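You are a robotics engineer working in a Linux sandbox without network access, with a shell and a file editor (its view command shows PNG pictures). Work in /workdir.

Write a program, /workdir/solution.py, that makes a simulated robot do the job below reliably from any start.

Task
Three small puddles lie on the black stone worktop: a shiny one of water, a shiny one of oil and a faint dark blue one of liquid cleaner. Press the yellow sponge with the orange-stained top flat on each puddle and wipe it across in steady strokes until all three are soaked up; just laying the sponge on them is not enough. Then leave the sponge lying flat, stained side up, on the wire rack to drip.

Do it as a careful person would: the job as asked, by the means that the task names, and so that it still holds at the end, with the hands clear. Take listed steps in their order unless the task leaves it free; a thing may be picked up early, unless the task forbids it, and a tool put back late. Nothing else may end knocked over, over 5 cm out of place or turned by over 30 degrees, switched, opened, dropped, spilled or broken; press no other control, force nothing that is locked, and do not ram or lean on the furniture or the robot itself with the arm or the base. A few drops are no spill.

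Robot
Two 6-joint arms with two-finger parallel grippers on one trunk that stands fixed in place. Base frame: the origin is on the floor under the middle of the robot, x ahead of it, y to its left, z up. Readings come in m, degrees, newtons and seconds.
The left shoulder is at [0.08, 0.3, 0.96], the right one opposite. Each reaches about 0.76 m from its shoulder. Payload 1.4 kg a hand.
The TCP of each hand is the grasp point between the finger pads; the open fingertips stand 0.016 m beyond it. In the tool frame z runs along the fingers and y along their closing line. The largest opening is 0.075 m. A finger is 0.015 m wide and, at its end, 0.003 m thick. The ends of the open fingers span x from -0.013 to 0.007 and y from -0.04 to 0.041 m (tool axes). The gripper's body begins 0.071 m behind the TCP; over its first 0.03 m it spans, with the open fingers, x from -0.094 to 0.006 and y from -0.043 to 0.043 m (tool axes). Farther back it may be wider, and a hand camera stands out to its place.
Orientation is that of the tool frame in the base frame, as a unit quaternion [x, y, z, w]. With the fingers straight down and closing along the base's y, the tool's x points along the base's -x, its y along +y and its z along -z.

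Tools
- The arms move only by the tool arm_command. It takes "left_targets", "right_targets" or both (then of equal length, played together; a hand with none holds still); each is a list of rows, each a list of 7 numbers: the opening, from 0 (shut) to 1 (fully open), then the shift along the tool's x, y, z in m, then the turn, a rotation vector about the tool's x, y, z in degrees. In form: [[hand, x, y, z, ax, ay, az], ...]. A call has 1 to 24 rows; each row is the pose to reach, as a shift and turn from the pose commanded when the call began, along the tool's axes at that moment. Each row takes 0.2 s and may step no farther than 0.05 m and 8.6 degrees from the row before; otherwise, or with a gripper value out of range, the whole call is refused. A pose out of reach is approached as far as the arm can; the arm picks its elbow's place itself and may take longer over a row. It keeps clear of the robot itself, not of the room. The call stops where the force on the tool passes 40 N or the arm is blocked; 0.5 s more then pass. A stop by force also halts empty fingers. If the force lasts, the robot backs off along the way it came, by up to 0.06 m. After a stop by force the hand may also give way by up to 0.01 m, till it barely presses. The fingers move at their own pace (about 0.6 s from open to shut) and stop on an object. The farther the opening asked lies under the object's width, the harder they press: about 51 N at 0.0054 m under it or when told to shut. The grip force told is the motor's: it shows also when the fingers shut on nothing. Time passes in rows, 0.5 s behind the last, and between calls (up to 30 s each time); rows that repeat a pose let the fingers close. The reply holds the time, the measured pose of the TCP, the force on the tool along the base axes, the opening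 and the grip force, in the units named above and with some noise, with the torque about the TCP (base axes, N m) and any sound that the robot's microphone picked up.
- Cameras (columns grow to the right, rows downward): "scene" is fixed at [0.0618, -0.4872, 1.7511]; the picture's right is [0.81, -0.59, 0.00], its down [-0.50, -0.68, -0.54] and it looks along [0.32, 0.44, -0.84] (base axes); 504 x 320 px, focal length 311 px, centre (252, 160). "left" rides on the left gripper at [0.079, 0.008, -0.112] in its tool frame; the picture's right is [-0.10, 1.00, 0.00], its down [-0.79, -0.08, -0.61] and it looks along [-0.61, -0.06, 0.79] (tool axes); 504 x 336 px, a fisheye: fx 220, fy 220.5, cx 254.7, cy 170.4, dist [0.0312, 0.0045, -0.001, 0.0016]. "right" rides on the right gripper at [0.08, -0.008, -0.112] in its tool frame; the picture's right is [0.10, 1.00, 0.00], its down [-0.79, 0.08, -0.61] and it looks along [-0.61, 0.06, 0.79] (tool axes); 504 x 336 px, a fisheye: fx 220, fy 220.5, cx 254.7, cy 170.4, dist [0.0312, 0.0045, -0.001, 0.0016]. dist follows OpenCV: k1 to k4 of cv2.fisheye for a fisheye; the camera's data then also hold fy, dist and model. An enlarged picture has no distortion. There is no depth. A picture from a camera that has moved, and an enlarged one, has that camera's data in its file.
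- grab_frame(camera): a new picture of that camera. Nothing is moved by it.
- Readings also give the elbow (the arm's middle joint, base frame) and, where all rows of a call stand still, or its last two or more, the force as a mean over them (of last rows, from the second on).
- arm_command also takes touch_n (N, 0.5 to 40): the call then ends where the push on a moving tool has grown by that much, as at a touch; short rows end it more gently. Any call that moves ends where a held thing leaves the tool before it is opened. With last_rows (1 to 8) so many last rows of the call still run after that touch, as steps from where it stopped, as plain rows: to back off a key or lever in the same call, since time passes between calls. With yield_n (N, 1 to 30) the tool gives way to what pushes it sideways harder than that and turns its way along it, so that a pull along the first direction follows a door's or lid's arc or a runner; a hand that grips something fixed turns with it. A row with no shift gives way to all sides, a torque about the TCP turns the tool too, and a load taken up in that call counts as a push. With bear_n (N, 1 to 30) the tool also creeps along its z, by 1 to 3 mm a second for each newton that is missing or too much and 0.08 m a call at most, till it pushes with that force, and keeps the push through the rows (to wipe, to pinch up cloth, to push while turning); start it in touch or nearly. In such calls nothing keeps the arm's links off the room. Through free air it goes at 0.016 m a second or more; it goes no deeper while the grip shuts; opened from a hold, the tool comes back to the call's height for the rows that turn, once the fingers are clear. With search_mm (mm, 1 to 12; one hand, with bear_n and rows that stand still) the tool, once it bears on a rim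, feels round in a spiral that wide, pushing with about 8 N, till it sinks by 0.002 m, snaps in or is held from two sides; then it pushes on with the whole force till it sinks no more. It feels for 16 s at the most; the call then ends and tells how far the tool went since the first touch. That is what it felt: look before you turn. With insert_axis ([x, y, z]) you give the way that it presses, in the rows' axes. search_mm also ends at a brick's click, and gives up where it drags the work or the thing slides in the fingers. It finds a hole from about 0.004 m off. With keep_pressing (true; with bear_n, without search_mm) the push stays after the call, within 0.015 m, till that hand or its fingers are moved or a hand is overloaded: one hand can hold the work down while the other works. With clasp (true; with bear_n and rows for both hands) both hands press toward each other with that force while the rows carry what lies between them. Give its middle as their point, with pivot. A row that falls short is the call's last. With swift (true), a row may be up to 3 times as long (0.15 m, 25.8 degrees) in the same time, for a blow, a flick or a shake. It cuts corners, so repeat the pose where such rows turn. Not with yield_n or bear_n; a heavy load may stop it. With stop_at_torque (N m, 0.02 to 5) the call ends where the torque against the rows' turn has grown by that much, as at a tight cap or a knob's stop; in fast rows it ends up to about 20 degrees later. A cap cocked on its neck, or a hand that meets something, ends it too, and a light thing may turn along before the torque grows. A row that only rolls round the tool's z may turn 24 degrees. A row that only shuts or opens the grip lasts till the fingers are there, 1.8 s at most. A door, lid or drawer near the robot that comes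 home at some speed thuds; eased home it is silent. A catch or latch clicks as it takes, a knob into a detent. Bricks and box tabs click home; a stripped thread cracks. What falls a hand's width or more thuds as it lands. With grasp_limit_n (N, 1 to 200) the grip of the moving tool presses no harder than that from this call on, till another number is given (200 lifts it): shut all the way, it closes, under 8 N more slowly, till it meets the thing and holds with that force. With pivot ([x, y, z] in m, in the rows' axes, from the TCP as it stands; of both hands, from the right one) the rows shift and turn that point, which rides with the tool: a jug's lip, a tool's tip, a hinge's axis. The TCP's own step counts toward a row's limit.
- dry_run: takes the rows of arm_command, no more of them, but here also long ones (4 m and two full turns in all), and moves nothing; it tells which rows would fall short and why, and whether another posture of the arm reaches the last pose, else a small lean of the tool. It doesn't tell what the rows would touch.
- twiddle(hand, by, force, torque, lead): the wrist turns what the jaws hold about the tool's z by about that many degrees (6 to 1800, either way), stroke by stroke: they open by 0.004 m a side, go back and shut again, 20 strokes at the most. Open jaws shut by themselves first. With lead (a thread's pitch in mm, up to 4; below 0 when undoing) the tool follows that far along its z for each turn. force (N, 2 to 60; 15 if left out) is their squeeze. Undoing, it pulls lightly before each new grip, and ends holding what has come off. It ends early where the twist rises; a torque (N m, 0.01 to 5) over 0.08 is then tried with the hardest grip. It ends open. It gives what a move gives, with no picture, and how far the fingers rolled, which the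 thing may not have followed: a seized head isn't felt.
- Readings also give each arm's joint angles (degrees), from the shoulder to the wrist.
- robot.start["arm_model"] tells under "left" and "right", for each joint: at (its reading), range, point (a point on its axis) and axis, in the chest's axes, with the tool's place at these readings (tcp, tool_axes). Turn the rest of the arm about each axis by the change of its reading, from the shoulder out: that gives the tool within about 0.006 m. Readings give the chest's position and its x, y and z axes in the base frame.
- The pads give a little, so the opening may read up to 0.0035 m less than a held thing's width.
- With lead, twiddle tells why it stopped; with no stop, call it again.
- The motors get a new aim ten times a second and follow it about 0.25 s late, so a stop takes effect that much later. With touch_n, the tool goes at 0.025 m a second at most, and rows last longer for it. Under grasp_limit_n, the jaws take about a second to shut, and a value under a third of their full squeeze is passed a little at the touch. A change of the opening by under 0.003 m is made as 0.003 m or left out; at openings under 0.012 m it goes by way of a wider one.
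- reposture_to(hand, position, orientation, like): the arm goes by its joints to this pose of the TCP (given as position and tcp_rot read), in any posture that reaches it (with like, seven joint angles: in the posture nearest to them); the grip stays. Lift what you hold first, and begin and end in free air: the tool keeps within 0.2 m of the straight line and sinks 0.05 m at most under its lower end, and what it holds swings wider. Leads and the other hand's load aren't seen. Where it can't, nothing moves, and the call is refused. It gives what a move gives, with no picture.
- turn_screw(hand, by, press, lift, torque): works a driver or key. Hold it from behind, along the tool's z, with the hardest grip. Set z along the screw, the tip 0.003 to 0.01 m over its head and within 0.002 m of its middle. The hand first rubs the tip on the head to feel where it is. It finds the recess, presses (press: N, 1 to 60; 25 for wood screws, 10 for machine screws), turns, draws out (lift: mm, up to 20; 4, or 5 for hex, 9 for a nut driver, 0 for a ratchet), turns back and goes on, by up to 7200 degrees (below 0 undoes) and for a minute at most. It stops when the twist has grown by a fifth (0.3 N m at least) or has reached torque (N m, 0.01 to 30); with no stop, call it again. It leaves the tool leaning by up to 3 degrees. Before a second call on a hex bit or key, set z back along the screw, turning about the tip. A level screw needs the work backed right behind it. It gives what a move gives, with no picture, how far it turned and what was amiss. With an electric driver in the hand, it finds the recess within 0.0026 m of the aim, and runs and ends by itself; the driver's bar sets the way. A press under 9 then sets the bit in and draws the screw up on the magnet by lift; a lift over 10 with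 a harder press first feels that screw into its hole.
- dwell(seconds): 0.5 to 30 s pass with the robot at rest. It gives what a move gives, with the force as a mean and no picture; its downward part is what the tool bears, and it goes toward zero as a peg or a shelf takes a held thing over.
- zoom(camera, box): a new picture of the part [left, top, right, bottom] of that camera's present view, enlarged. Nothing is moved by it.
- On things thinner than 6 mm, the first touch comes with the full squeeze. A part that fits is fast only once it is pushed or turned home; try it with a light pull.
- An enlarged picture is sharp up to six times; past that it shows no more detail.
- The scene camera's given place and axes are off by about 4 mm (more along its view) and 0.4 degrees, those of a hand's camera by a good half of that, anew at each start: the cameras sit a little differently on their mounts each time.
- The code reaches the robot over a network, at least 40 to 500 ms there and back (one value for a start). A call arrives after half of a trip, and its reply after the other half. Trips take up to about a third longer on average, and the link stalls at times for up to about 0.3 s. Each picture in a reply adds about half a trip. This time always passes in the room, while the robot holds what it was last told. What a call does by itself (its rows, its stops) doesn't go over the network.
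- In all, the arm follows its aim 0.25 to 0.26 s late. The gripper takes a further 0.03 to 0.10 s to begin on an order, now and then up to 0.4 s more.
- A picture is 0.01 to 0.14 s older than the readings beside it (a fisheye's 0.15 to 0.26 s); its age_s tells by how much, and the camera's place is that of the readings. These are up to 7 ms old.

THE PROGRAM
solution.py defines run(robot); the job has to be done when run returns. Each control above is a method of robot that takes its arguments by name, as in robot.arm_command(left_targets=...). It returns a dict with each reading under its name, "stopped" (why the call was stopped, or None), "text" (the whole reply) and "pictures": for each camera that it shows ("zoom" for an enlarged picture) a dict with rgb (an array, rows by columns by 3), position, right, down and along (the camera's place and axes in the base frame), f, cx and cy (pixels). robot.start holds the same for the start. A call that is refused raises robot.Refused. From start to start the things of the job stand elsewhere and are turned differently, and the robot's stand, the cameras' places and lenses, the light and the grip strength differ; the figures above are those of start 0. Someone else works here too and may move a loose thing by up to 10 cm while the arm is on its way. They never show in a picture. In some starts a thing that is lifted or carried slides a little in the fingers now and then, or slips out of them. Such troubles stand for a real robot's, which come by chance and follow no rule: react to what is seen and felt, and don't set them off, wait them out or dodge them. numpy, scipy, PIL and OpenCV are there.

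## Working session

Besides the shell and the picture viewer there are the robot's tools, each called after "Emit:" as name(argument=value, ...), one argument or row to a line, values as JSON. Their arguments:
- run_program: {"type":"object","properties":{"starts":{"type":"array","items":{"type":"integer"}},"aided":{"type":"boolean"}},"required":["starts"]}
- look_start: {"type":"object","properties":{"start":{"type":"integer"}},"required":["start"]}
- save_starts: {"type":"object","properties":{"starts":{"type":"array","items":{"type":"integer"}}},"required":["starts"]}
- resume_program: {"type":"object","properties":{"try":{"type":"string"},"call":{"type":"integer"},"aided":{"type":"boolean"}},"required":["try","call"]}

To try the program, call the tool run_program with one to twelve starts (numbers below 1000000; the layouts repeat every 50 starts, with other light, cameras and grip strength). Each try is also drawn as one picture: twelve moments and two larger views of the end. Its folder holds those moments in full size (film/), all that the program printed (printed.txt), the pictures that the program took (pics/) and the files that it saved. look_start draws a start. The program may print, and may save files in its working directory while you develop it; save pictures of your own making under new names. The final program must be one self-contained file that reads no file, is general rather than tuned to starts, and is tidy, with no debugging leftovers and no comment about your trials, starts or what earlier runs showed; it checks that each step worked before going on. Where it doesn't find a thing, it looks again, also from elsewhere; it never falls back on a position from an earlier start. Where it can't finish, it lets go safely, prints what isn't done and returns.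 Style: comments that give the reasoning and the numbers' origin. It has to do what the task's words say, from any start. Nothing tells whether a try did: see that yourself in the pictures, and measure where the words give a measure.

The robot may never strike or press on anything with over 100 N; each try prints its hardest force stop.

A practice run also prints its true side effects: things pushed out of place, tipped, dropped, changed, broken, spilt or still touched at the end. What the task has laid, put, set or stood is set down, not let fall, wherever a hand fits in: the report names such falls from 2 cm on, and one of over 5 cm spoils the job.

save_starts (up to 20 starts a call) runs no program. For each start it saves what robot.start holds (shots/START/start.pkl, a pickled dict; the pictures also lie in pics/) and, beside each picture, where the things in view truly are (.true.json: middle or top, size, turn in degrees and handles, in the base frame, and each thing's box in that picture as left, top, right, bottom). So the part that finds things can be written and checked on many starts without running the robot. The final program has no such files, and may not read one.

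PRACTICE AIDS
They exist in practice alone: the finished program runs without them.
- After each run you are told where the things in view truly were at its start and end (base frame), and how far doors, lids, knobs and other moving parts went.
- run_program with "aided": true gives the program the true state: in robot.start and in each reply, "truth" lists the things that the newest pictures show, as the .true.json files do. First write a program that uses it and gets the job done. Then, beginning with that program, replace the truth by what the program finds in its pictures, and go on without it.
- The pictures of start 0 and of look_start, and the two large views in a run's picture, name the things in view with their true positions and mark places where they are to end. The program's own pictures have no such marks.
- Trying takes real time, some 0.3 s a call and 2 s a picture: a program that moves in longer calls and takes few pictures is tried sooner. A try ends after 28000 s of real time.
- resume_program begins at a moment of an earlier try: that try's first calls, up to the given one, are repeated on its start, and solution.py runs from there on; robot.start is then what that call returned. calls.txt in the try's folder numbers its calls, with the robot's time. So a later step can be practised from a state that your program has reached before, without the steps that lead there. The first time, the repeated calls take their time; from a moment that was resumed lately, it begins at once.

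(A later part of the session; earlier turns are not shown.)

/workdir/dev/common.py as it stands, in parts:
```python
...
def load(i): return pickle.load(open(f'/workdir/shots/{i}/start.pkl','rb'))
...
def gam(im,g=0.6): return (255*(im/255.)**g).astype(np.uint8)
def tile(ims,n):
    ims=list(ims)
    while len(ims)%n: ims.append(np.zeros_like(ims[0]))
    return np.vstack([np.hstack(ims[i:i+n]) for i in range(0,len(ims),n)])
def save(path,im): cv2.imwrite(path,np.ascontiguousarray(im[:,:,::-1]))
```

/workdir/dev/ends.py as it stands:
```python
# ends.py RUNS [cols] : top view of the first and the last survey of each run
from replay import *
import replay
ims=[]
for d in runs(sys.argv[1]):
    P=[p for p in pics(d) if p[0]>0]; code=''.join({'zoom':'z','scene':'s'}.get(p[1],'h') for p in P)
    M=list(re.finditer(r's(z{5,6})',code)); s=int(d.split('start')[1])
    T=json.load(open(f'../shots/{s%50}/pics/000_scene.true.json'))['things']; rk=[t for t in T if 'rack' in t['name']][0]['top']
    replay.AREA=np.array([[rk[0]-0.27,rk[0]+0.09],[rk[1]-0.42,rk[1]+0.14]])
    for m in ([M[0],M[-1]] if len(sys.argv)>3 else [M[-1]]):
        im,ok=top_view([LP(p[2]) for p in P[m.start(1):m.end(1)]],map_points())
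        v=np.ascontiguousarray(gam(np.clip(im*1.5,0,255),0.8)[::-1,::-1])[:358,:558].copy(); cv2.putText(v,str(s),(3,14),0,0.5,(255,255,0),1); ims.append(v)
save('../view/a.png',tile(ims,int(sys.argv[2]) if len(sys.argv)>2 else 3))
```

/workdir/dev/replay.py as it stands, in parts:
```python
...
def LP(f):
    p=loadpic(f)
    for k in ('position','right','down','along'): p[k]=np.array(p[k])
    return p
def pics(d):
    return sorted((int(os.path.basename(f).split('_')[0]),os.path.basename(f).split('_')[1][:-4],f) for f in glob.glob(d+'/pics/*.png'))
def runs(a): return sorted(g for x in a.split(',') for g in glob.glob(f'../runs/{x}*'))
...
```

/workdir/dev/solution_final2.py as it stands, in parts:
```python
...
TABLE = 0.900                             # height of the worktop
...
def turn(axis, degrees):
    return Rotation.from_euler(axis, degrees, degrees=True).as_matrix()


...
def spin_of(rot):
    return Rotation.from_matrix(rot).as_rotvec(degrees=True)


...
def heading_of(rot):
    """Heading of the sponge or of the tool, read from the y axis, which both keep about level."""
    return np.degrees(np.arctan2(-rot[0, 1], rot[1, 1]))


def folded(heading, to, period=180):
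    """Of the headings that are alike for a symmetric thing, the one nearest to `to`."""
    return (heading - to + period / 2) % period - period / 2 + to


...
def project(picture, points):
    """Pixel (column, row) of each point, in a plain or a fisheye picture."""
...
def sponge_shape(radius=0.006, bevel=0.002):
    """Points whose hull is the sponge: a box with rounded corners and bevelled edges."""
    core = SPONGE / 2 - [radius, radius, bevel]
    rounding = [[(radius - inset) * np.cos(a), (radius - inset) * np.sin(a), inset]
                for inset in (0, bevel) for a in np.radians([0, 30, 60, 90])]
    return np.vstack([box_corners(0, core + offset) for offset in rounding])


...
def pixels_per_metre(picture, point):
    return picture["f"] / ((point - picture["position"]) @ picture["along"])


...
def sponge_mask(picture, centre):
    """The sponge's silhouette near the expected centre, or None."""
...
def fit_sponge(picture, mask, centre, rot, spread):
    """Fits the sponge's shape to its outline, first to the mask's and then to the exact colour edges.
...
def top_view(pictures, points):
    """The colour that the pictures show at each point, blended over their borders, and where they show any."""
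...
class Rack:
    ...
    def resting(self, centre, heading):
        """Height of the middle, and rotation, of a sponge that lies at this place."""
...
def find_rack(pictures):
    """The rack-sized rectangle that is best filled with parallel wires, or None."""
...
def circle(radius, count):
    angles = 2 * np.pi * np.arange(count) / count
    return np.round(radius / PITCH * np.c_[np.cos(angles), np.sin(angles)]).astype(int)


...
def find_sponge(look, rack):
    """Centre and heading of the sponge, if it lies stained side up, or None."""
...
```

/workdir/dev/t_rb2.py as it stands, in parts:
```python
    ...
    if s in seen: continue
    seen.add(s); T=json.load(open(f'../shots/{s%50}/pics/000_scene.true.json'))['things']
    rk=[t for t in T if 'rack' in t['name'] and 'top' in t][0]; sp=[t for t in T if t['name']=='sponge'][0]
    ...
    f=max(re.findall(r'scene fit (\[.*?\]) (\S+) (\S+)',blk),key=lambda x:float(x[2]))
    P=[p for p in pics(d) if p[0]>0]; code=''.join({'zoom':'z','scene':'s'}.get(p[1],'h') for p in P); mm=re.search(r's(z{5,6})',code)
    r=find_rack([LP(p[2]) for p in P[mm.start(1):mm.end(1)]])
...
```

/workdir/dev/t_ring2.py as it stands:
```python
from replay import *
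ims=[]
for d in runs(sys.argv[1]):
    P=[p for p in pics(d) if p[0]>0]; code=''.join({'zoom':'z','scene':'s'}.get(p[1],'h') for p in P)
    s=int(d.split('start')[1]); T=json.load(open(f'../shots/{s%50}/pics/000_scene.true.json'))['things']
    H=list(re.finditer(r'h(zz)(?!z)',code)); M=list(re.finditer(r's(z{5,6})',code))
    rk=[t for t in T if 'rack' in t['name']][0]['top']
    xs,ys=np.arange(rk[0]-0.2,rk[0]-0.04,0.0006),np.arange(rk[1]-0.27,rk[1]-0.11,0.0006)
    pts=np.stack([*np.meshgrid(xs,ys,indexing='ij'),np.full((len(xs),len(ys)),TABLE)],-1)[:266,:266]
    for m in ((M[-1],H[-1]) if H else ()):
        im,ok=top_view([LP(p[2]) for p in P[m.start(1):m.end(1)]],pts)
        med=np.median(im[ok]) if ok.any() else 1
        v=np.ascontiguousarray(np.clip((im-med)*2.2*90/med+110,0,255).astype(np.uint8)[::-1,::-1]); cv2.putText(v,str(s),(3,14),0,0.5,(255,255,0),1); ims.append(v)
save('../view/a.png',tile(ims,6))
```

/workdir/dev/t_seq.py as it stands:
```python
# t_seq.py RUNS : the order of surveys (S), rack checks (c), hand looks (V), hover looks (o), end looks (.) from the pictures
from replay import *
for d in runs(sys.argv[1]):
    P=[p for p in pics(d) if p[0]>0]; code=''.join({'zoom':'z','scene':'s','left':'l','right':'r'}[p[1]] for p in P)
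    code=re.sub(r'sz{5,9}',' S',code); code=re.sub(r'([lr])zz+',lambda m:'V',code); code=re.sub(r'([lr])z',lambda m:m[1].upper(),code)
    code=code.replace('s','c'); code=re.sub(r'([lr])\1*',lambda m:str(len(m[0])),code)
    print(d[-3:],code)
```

Emit:
run_program(
  starts=[612,613,614,615,616,617,618,619,620,621,622,623],
)

```text
start 612: the program ran to its end; ended at 403 s after 384 calls; force stops 0; side effects: none; picture: runs/062_start612/film.png
truly, at the start (base frame, m): sponge middle [0.568, -0.035, 0.917]; drying rack top [0.6, 0.16, 0.918], turned 0.0 degrees; drying rack middle [0.6, 0.16, 0.909], turned 0.0 degrees
truly, at the end (base frame, m): sponge middle [0.607, 0.169, 0.935]; drying rack top [0.6, 0.16, 0.918], turned 0.0 degrees
truly, parts that move: top left island unit drawer slides from 0 (shut) to 475 (open) mm: 0 at the start, 0 to 0 on the way, 0 at the end; second left island unit drawer slides from 0 (shut) to 475 (open) mm: 0 at the start, 0 to 0 on the way, 0 at the end; third left island unit drawer slides from 0 (shut) to 475 (open) mm: 0 at the start, 0 to 0 on the way, 0 at the end; middle island unit drawer slides from 0 (shut) to 475 (open) mm: 0 at the start, 0 to 0 on the way, 0 at the end

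start 613: the program ran to its end; ended at 449 s after 397 calls; force stops 0; side effects: none; picture: runs/062_start613/film.png
truly, at the start (base frame, m): sponge middle [0.572, -0.091, 0.917]; drying rack top [0.6, 0.11, 0.918], turned 0.0 degrees; drying rack middle [0.6, 0.11, 0.909], turned 0.0 degrees
truly, at the end (base frame, m): sponge middle [0.603, 0.11, 0.935]; drying rack top [0.6, 0.11, 0.918], turned 0.0 degrees
truly, parts that move: top left island unit drawer slides from 0 (shut) to 475 (open) mm: 0 at the start, 0 to 0 on the way, 0 at the end; second left island unit drawer slides from 0 (shut) to 475 (open) mm: 0 at the start, 0 to 0 on the way, 0 at the end; third left island unit drawer slides from 0 (shut) to 475 (open) mm: 0 at the start, 0 to 0 on the way, 0 at the end; middle island unit drawer slides from 0 (shut) to 475 (open) mm: 0 at the start, 0 to 0 on the way, 0 at the end

start 614: the program ran to its end; ended at 559 s after 416 calls; force stops 0; side effects: none; picture: runs/062_start614/film.png
truly, at the start (base frame, m): sponge middle [0.554, -0.087, 0.917]; drying rack top [0.6, 0.11, 0.918], turned 0.0 degrees; drying rack middle [0.6, 0.11, 0.909], turned 0.0 degrees
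truly, at the end (base frame, m): sponge middle [0.604, 0.108, 0.935]; drying rack top [0.6, 0.11, 0.918], turned 0.0 degrees
truly, parts that move: top left island unit drawer slides from 0 (shut) to 475 (open) mm: 0 at the start, 0 to 0 on the way, 0 at the end; second left island unit drawer slides from 0 (shut) to 475 (open) mm: 0 at the start, 0 to 0 on the way, 0 at the end; third left island unit drawer slides from 0 (shut) to 475 (open) mm: 0 at the start, 0 to 0 on the way, 0 at the end; middle island unit drawer slides from 0 (shut) to 475 (open) mm: 0 at the start, 0 to 0 on the way, 0 at the end

start 615: the program ran to its end; ended at 688 s after 460 calls; force stops 0; side effects: none; picture: runs/062_start615/film.png
truly, at the start (base frame, m): sponge middle [0.653, -0.078, 0.917]; drying rack top [0.65, 0.11, 0.918], turned 0.0 degrees; drying rack middle [0.65, 0.11, 0.909], turned 0.0 degrees; top left island unit drawer middle [0.617, -0.09, 0.769], slid to 0.0 (shut 0.0, open 0.475)
truly, at the end (base frame, m): sponge middle [0.63, 0.107, 0.935]; drying rack top [0.65, 0.11, 0.918], turned 0.0 degrees
truly, parts that move: top left island unit drawer slides from 0 (shut) to 475 (open) mm: 0 at the start, 0 to 0 on the way, 0 at the end; second left island unit drawer slides from 0 (shut) to 475 (open) mm: 0 at the start, 0 to 0 on the way, 0 at the end; third left island unit drawer slides from 0 (shut) to 475 (open) mm: 0 at the start, 0 to 0 on the way, 0 at the end; middle island unit drawer slides from 0 (shut) to 475 (open) mm: 0 at the start, 0 to 0 on the way, 0 at the end

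start 616: the program ran to its end; ended at 537 s after 400 calls; force stops 0; side effects: none; picture: runs/062_start616/film.png
truly, at the start (base frame, m): sponge middle [0.652, -0.085, 0.917]; drying rack top [0.65, 0.11, 0.918], turned 0.0 degrees; drying rack middle [0.65, 0.11, 0.909], turned 0.0 degrees; top left island unit drawer middle [0.617, -0.09, 0.769], slid to 0.0 (shut 0.0, open 0.475)
truly, at the end (base frame, m): sponge middle [0.64, 0.114, 0.935]; drying rack top [0.65, 0.11, 0.918], turned 0.0 degrees
truly, parts that move: top left island unit drawer slides from 0 (shut) to 475 (open) mm: 0 at the start, 0 to 0 on the way, 0 at the end; second left island unit drawer slides from 0 (shut) to 475 (open) mm: 0 at the start, 0 to 0 on the way, 0 at the end; third left island unit drawer slides from 0 (shut) to 475 (open) mm: 0 at the start, 0 to 0 on the way, 0 at the end; middle island unit drawer slides from 0 (shut) to 475 (open) mm: 0 at the start, 0 to 0 on the way, 0 at the end

start 617: the program ran to its end; ended at 533 s after 428 calls; force stops 0; side effects: none; picture: runs/062_start617/film.png
truly, at the start (base frame, m): sponge middle [0.594, 0.06, 0.917]; drying rack top [0.59, 0.264, 0.918], turned 0.0 degrees; drying rack middle [0.59, 0.264, 0.909], turned 0.0 degrees; middle island unit drawer middle [0.567, -0.55, 0.768], slid to 0.0 (shut 0.0, open 0.475); top left island unit drawer middle [0.567, 0.06, 0.769], slid to 0.0 (shut 0.0, open 0.475)
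truly, at the end (base frame, m): sponge middle [0.595, 0.264, 0.935]; drying rack top [0.59, 0.264, 0.918], turned 0.0 degrees
truly, parts that move: middle island unit drawer slides from 0 (shut) to 475 (open) mm: 0 at the start, 0 to 0 on the way, 0 at the end; top left island unit drawer slides from 0 (shut) to 475 (open) mm: 0 at the start, 0 to 0 on the way, 0 at the end; second left island unit drawer slides from 0 (shut) to 475 (open) mm: 0 at the start, 0 to 0 on the way, 0 at the end; third left island unit drawer slides from 0 (shut) to 475 (open) mm: 0 at the start, 0 to 0 on the way, 0 at the end

start 618: the program ran to its end; ended at 457 s after 386 calls; force stops 0; side effects: none; picture: runs/062_start618/film.png
truly, at the start (base frame, m): sponge middle [0.562, -0.038, 0.917]; drying rack top [0.6, 0.16, 0.918], turned 0.0 degrees; drying rack middle [0.6, 0.16, 0.909], turned 0.0 degrees
truly, at the end (base frame, m): sponge middle [0.604, 0.16, 0.935]; drying rack top [0.6, 0.16, 0.918], turned 0.0 degrees
truly, parts that move: top left island unit drawer slides from 0 (shut) to 475 (open) mm: 0 at the start, 0 to 0 on the way, 0 at the end; second left island unit drawer slides from 0 (shut) to 475 (open) mm: 0 at the start, 0 to 0 on the way, 0 at the end; third left island unit drawer slides from 0 (shut) to 475 (open) mm: 0 at the start, 0 to 0 on the way, 0 at the end; middle island unit drawer slides from 0 (shut) to 475 (open) mm: 0 at the start, 0 to 0 on the way, 0 at the end

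start 619: the program ran to its end; ended at 524 s after 455 calls; force stops 0; side effects: none; picture: runs/062_start619/film.png
truly, at the start (base frame, m): sponge middle [0.651, -0.032, 0.917]; drying rack top [0.65, 0.16, 0.918], turned 0.0 degrees; drying rack middle [0.65, 0.16, 0.909], turned 0.0 degrees; top left island unit drawer middle [0.617, -0.04, 0.769], slid to 0.0 (shut 0.0, open 0.475)
truly, at the end (base frame, m): sponge middle [0.652, 0.149, 0.935]; drying rack top [0.65, 0.16, 0.918], turned 0.0 degrees
truly, parts that move: top left island unit drawer slides from 0 (shut) to 475 (open) mm: 0 at the start, 0 to 0 on the way, 0 at the end; second left island unit drawer slides from 0 (shut) to 475 (open) mm: 0 at the start, 0 to 0 on the way, 0 at the end; third left island unit drawer slides from 0 (shut) to 475 (open) mm: 0 at the start, 0 to 0 on the way, 0 at the end; middle island unit drawer slides from 0 (shut) to 475 (open) mm: 0 at the start, 0 to 0 on the way, 0 at the end

start 620: the program ran to its end; ended at 480 s after 395 calls; force stops 0; side effects: none; picture: runs/062_start620/film.png
truly, at the start (base frame, m): sponge middle [0.602, -0.037, 0.917]; drying rack top [0.6, 0.16, 0.918], turned 0.0 degrees; drying rack middle [0.6, 0.16, 0.909], turned 0.0 degrees
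truly, at the end (base frame, m): sponge middle [0.595, 0.15, 0.935]; drying rack top [0.6, 0.16, 0.918], turned 0.0 degrees
truly, parts that move: top left island unit drawer slides from 0 (shut) to 475 (open) mm: 0 at the start, 0 to 0 on the way, 0 at the end; second left island unit drawer slides from 0 (shut) to 475 (open) mm: 0 at the start, 0 to 0 on the way, 0 at the end; third left island unit drawer slides from 0 (shut) to 475 (open) mm: 0 at the start, 0 to 0 on the way, 0 at the end; middle island unit drawer slides from 0 (shut) to 475 (open) mm: 0 at the start, 0 to 0 on the way, 0 at the end

start 621: the program ran to its end; ended at 443 s after 383 calls; force stops 0; side effects: none; picture: runs/062_start621/film.png
truly, at the start (base frame, m): sponge middle [0.589, -0.027, 0.917]; drying rack top [0.6, 0.16, 0.918], turned 0.0 degrees; drying rack middle [0.6, 0.16, 0.909], turned 0.0 degrees
truly, at the end (base frame, m): sponge middle [0.602, 0.16, 0.935]; drying rack top [0.6, 0.16, 0.918], turned 0.0 degrees
truly, parts that move: top left island unit drawer slides from 0 (shut) to 475 (open) mm: 0 at the start, 0 to 0 on the way, 0 at the end; second left island unit drawer slides from 0 (shut) to 475 (open) mm: 0 at the start, 0 to 0 on the way, 0 at the end; third left island unit drawer slides from 0 (shut) to 475 (open) mm: 0 at the start, 0 to 0 on the way, 0 at the end; middle island unit drawer slides from 0 (shut) to 475 (open) mm: 0 at the start, 0 to 0 on the way, 0 at the end

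start 622: the program ran to its end; ended at 429 s after 380 calls; force stops 0; side effects: none; picture: runs/062_start622/film.png
truly, at the start (base frame, m): sponge middle [0.588, -0.036, 0.917]; drying rack top [0.6, 0.16, 0.918], turned 0.0 degrees; drying rack middle [0.6, 0.16, 0.909], turned 0.0 degrees
truly, at the end (base frame, m): sponge middle [0.579, 0.158, 0.935]; drying rack top [0.6, 0.16, 0.918], turned 0.0 degrees
truly, parts that move: top left island unit drawer slides from 0 (shut) to 475 (open) mm: 0 at the start, 0 to 0 on the way, 0 at the end; second left island unit drawer slides from 0 (shut) to 475 (open) mm: 0 at the start, 0 to 0 on the way, 0 at the end; third left island unit drawer slides from 0 (shut) to 475 (open) mm: 0 at the start, 0 to 0 on the way, 0 at the end; middle island unit drawer slides from 0 (shut) to 475 (open) mm: 0 at the start, 0 to 0 on the way, 0 at the end

start 623: the program ran to its end; ended at 558 s after 428 calls; force stops 0; side effects: none; picture: runs/062_start623/film.png
truly, at the start (base frame, m): sponge middle [0.591, -0.045, 0.917]; drying rack top [0.6, 0.16, 0.918], turned 0.0 degrees; drying rack middle [0.6, 0.16, 0.909], turned 0.0 degrees
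truly, at the end (base frame, m): sponge middle [0.581, 0.15, 0.935]; drying rack top [0.6, 0.16, 0.918], turned 0.0 degrees
truly, parts that move: top left island unit drawer slides from 0 (shut) to 475 (open) mm: 0 at the start, 0 to 0 on the way, 0 at the end; second left island unit drawer slides from 0 (shut) to 475 (open) mm: 0 at the start, 0 to 0 on the way, 0 at the end; third left island unit drawer slides from 0 (shut) to 475 (open) mm: 0 at the start, 0 to 0 on the way, 0 at the end; middle island unit drawer slides from 0 (shut) to 475 (open) mm: 0 at the start, 0 to 0 on the way, 0 at the end
```

```bash
cd /workdir/dev; cat ../runs/062*/printed.txt | wc -c; python t_seq.py 062; python ends.py 062 3; cp ../view/a.png ../view/e.png; python t_ring2.py 062
```

```text
0
612  SV SR11c2c1c1c2c1c1c2c1c1c1c2c2c2c2c2c2c4R SV SR10R SL18L S
613  SV SR10c2c2c2c2c2c2c2c1c1c1c2c4c2c2c2c2c4R SV SR8R SL17L S
614  SV SR11c2c2c2c1c1c1c2c1c1c1c2c2c2c2c2c2c2c4R SV SR8R SL18L S
615  SVV SR SR10c1c1c1c2c1c1c2c1c1c1c1c2c2c2c2c2c5R SVVV SVR10R SL SL15L S
616  SV SR SR10c1c1c1c2c1c1c2c1c1c1c1c2c2c2c2c2c5R SV SR8R SL15L S
617  SV SL SL8L SR SR10c1c1c1c2c1c2c1c1c1c1c2c2c2c2c5R SV SR9R SL18L S
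618  SV SR9c2c1c1c2c1c1c2c1c1c1c2c2c2c2c2c2c2c4R SV SR9R SL16L S
619  SV SR8R SR11c1c1c1c2c1c1c2c1c1c1c1c2c2c2c5c3c5R SVV SVR9R SL17L S
620  SV SR10c1c1c1c2c1c1c2c1c1c1c1c2c2c2c2c2c5R SV SR9R SL22L S
621  SV SR SR10c1c1c1c2c1c1c2c1c1c1c1c2c2c2c2c2c5R SV SR8R SL16L S
622  SV SR10c1c1c1c2c1c1c2c1c1c1c1c2c2c2c2c2c5R SV SR8R SL17L S
623  SV SR10c1c2c2c2c1c1c2c1c1c1c1c2c2c2c2c2c5R SV SR9R SL SL SL SL18L S
```

View /workdir/view/e.png

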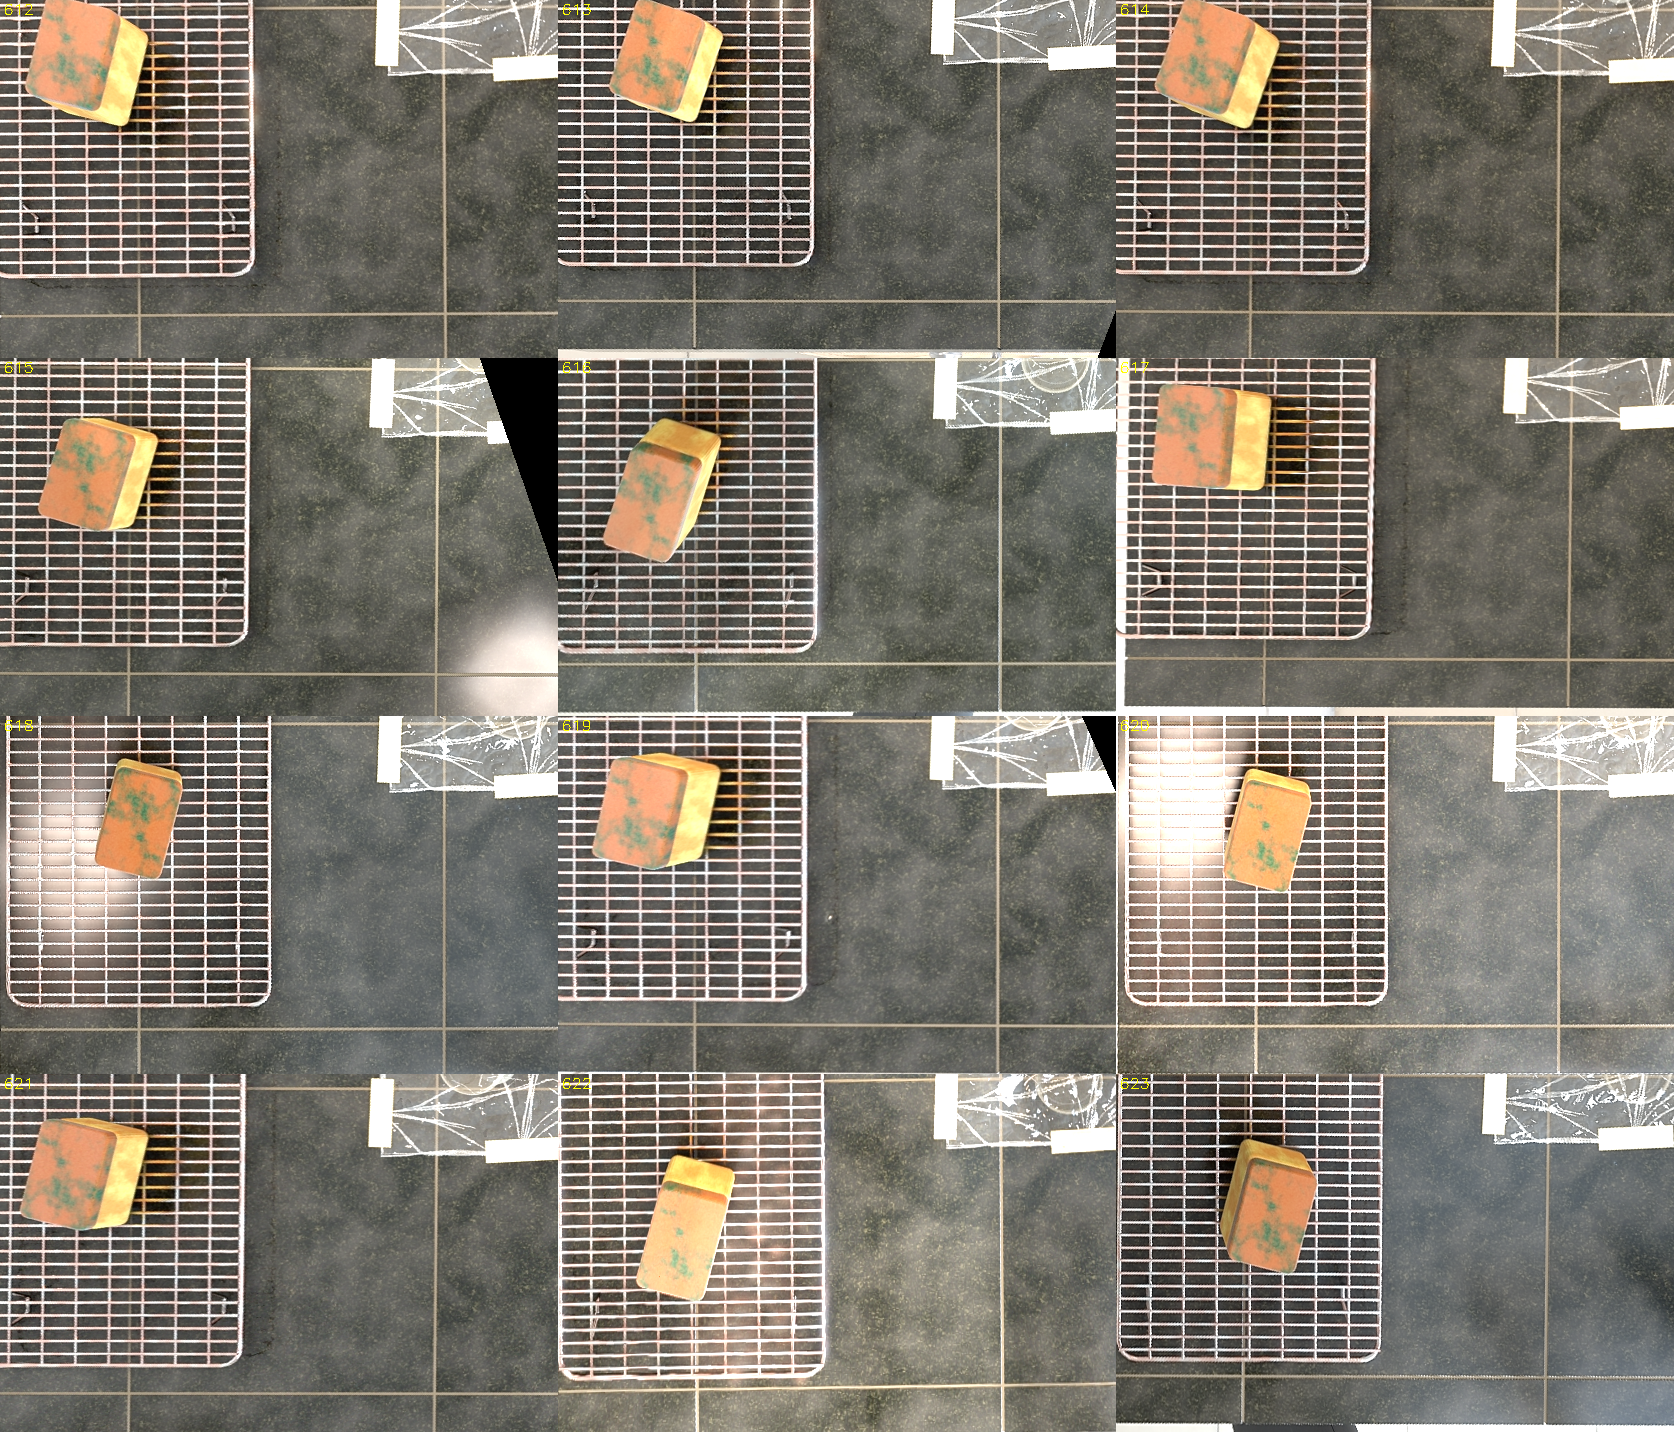

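View /workdir/view/a.png

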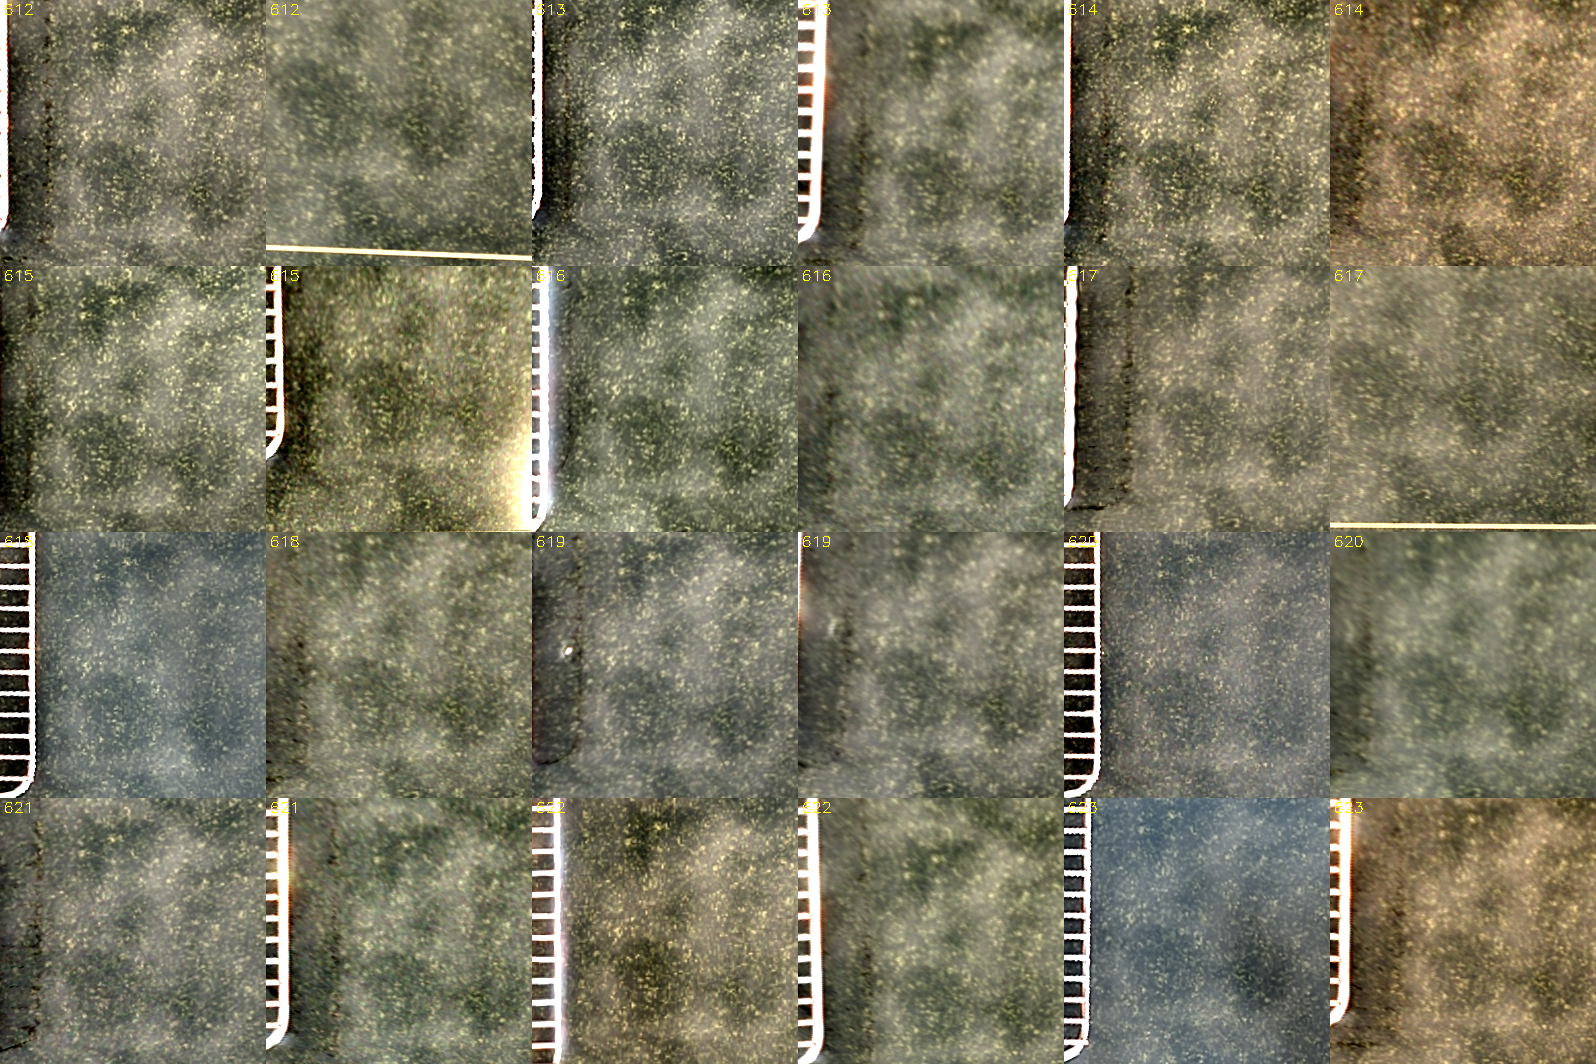

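```bash
cd /workdir/dev; cat > t_speck.py <<'E'
from replay import *
d=runs(sys.argv[1])[0]
P=[p for p in pics(d) if p[0]>0]; code=''.join({'zoom':'z','scene':'s'}.get(p[1],'h') for p in P)
s=int(d.split('start')[1]); T=json.load(open(f'../shots/{s%50}/pics/000_scene.true.json'))['things']
H=list(re.finditer(r'h(zz)(?!z)',code)); M=list(re.finditer(r's(z{5,6})',code))
rk=[t for t in T if 'rack' in t['name']][0]['top']
xs,ys=np.arange(rk[0]-0.19,rk[0]-0.07,0.0003),np.arange(rk[1]-0.24,rk[1]-0.12,0.0003)
pts=np.stack([*np.meshgrid(xs,ys,indexing='ij'),np.full((len(xs),len(ys)),TABLE)],-1)[:398,:398]
ims=[]
for m in [M[0],H[0],M[-1],*H[1:]]:
    im,ok=top_view([LP(p[2]) for p in P[m.start(1):m.end(1)]],pts)
    med=np.median(im[ok]) if ok.any() else 1
    v=np.ascontiguousarray(np.clip((im-med)*2.2*90/med+110,0,255).astype(np.uint8)[::-1,::-1]); cv2.putText(v,str(P[m.start()][:2]),(3,14),0,0.5,(255,255,0),1); ims.append(v)
save('../view/e.png',tile(ims,3))
E
python t_speck.py 062_start619
cat > t_hov.py <<'E'
# t_hov.py RUN : replay of each hover look against the survey before it
from replay import *
def tool(p,s):
    M=np.array([[-0.10*s,1.0,0.0],[-0.79,-0.08*s,-0.61],[-0.61,-0.06*s,0.79]]).T
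    u,_,vt=np.linalg.svd(np.c_[p['right'],p['down'],p['along']]@M.T); R=u@vt
    return p['position']-R@[0.079,0.008*s,-0.112],R
ims=[]
for d in runs(sys.argv[1]):
    P=[p for p in pics(d) if p[0]>0]; code=''.join({'zoom':'z','scene':'s'}.get(p[1],'h') for p in P)
    for m in re.finditer(r's(z{6})(z{1,3})hz(?!z)',code):
        whole=LP(P[m.start()][2]); rack=find_rack([LP(p[2]) for p in P[m.start(1):m.end(1)]])
        class L:
            def __init__(s): s.whole=whole; s.z=[LP(p[2]) for p in P[m.start(2):m.end(2)]]
            def close_up(s,c,h): return [s.z.pop(0)] if s.z else []
        sp=find_sponge(L(),rack)
        if not sp: print('no sponge'); continue
        hand=P[m.end()-2][1]; w,z=LP(P[m.end()-2][2]),LP(P[m.end()-1][2]); pos,rot=tool(w,1 if hand=='left' else -1)
        centre,hd=sp; hd=folded(hd,heading_of(rot)); _,exp=rack.resting(centre,hd)
        fits=[fit_sponge(p,k,centre,exp,[0.02,0.02,0.015,4,4,8]) for p in (w,z) if (k:=sponge_mask(p,centre)) is not None]
        seen,axes,share=max(fits,key=lambda f:f[2],default=(centre,exp,0))
        drift=exp@axes.T@(seen-pos)-(centre-pos)
        print(d[-3:],P[m.end()-2][0],hand,centre.round(4),round(hd,1),[round(f[2],2) for f in fits],'raw',(seen-centre).round(4),'turn',spin_of(exp.T@axes).round(1),'drift',drift.round(4))
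        ims+=[cv2.resize(w['rgb'],(420,280)),cv2.resize(z['rgb'],(420,280))]
save('../view/a.png',tile(ims,4))
E
python t_hov.py 062_start623
```

```text
623 33 right [ 0.5961 -0.0337  0.917 ] -1.1 [np.float64(0.92), np.float64(0.98)] raw [-0.009  -0.0119  0.0063] turn [-0.   0.4 -0.3] drift [-0.0086 -0.0114  0.0069]
623 311 right [ 0.5315 -0.2662  0.917 ] -0.2 [np.float64(0.95), np.float64(0.95)] raw [-0.0092 -0.0175  0.0024] turn [-0.3  1.  -0.1] drift [-0.0081 -0.0169  0.0037]
623 356 left [ 0.4733 -0.1694  0.917 ] -45.0 [np.float64(0.93), np.float64(0.78)] raw [-0.013  -0.021   0.0185] turn [-2.4 -0.2  1.5] drift [-0.0139 -0.0208  0.0173]
623 372 left [ 0.4733 -0.1694  0.917 ] -45.0 [np.float64(0.6), np.float64(0.88)] raw [-0.0118 -0.0238  0.0056] turn [-2.2 16.9  1.9] drift [-0.0036 -0.0347  0.0389]
623 388 left [ 0.4733 -0.1694  0.917 ] -44.9 [np.float64(0.93), np.float64(0.78)] raw [-0.0123 -0.0225  0.0183] turn [-1.7 -0.3  2. ] drift [-0.0147 -0.0231  0.017 ]
623 404 left [ 0.4733 -0.1694  0.917 ] -45.0 [np.float64(0.88), np.float64(0.78)] raw [-0.0132 -0.0207  0.0176] turn [-2.2  2.3  1.5] drift [-0.0127 -0.0223  0.0209]
```

View /workdir/view/e.png

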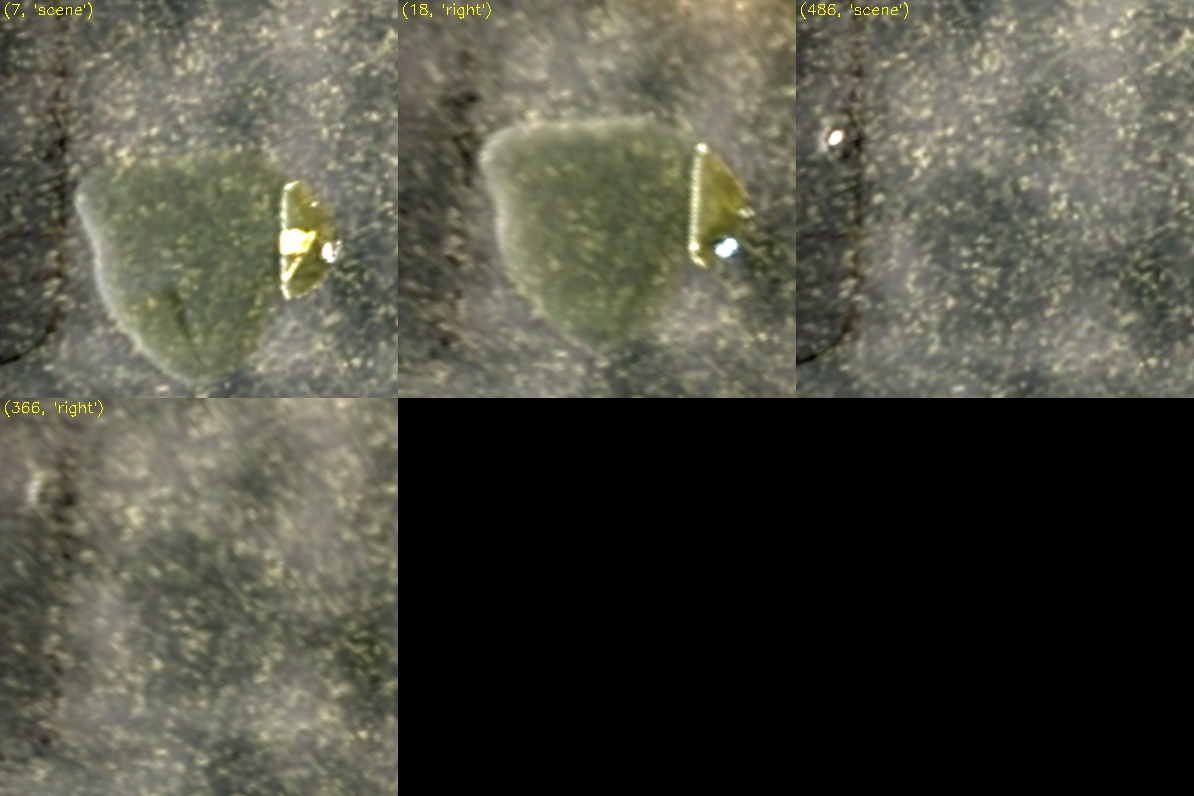

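View /workdir/view/a.png

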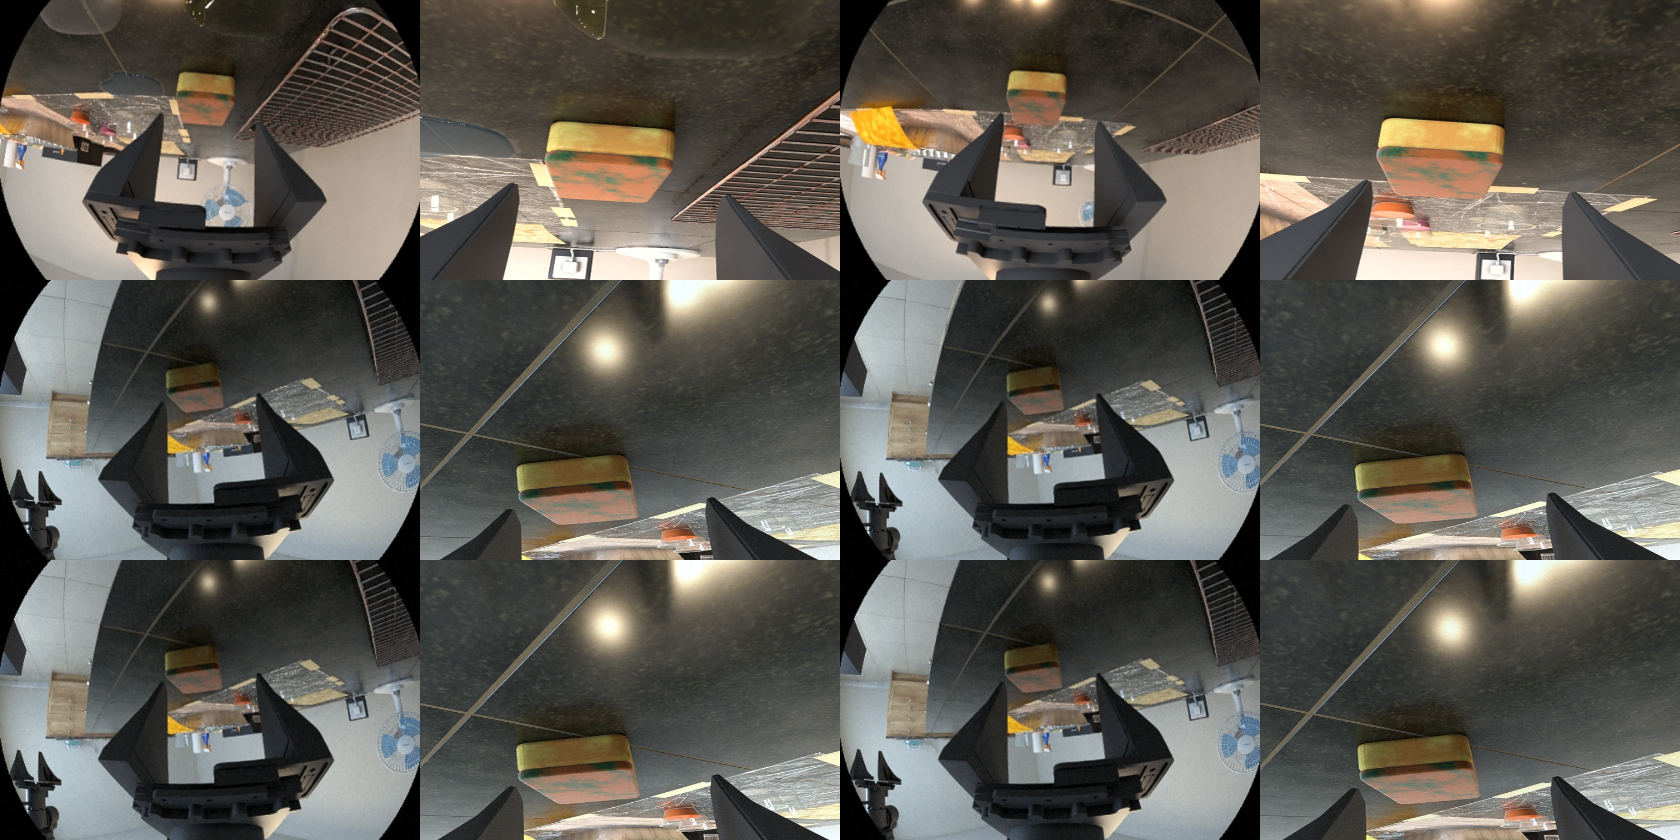

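```bash
cd /workdir/dev; cat > t_hov2.py <<'E'
from replay import *
d=runs('062_start623')[0]; centre=np.array([0.4733,-0.1694,0.917]); exp=turn('z',-45); ims=[]
for n,k,f in pics(d):
    if n in (356,357,372,373,404,405):
        p=LP(f); m=sponge_mask(p,centre); c,a,sh=fit_sponge(p,m,centre,exp,[0.02,0.02,0.015,4,4,8])
        uv=project(p,c); R=int(0.065*pixels_per_metre(p,c)); x0,y0=max(0,int(uv[0])-R),max(0,int(uv[1])-R); K=540/(2*R)
        v=cv2.resize(gam(p['rgb'][y0:y0+2*R,x0:x0+2*R],0.7),None,fx=K,fy=K,interpolation=cv2.INTER_CUBIC); v=np.ascontiguousarray(np.pad(v,((0,560),(0,560),(0,0)))[:440,:540])
        for q in np.argwhere(m&~ndimage.binary_erosion(m)): cv2.circle(v,tuple(((q[::-1]+0.5-[x0,y0])*K).astype(int)),1,(0,0,255),-1)
        h=cv2.convexHull(((project(p,c+sponge_shape()@a.T)-[x0,y0])*K).astype(np.int32)); cv2.polylines(v,[h],True,(255,0,0),1)
        cv2.putText(v,f"{n} {sh:.2f} {spin_of(exp.T@a).round(1)}",(3,14),0,0.5,(255,255,0),1); ims.append(v)
        q=np.round(project(p,c+a@[0.01,0,0.017])).astype(int); print(n,p['rgb'][q[1]-2:q[1]+3,q[0]-2:q[0]+3].mean((0,1)))
save('../view/a.png',tile(ims[::2]+ims[1::2],3))
E
python t_hov2.py
```

```text
356 [112.8   91.8   78.92]
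357 [136.08 125.76 109.68]
372 [113.64  84.36  69.36]
373 [140.8  126.96 110.12]
404 [103.96  88.12  75.8 ]
405 [132.36 122.92 106.32]
```

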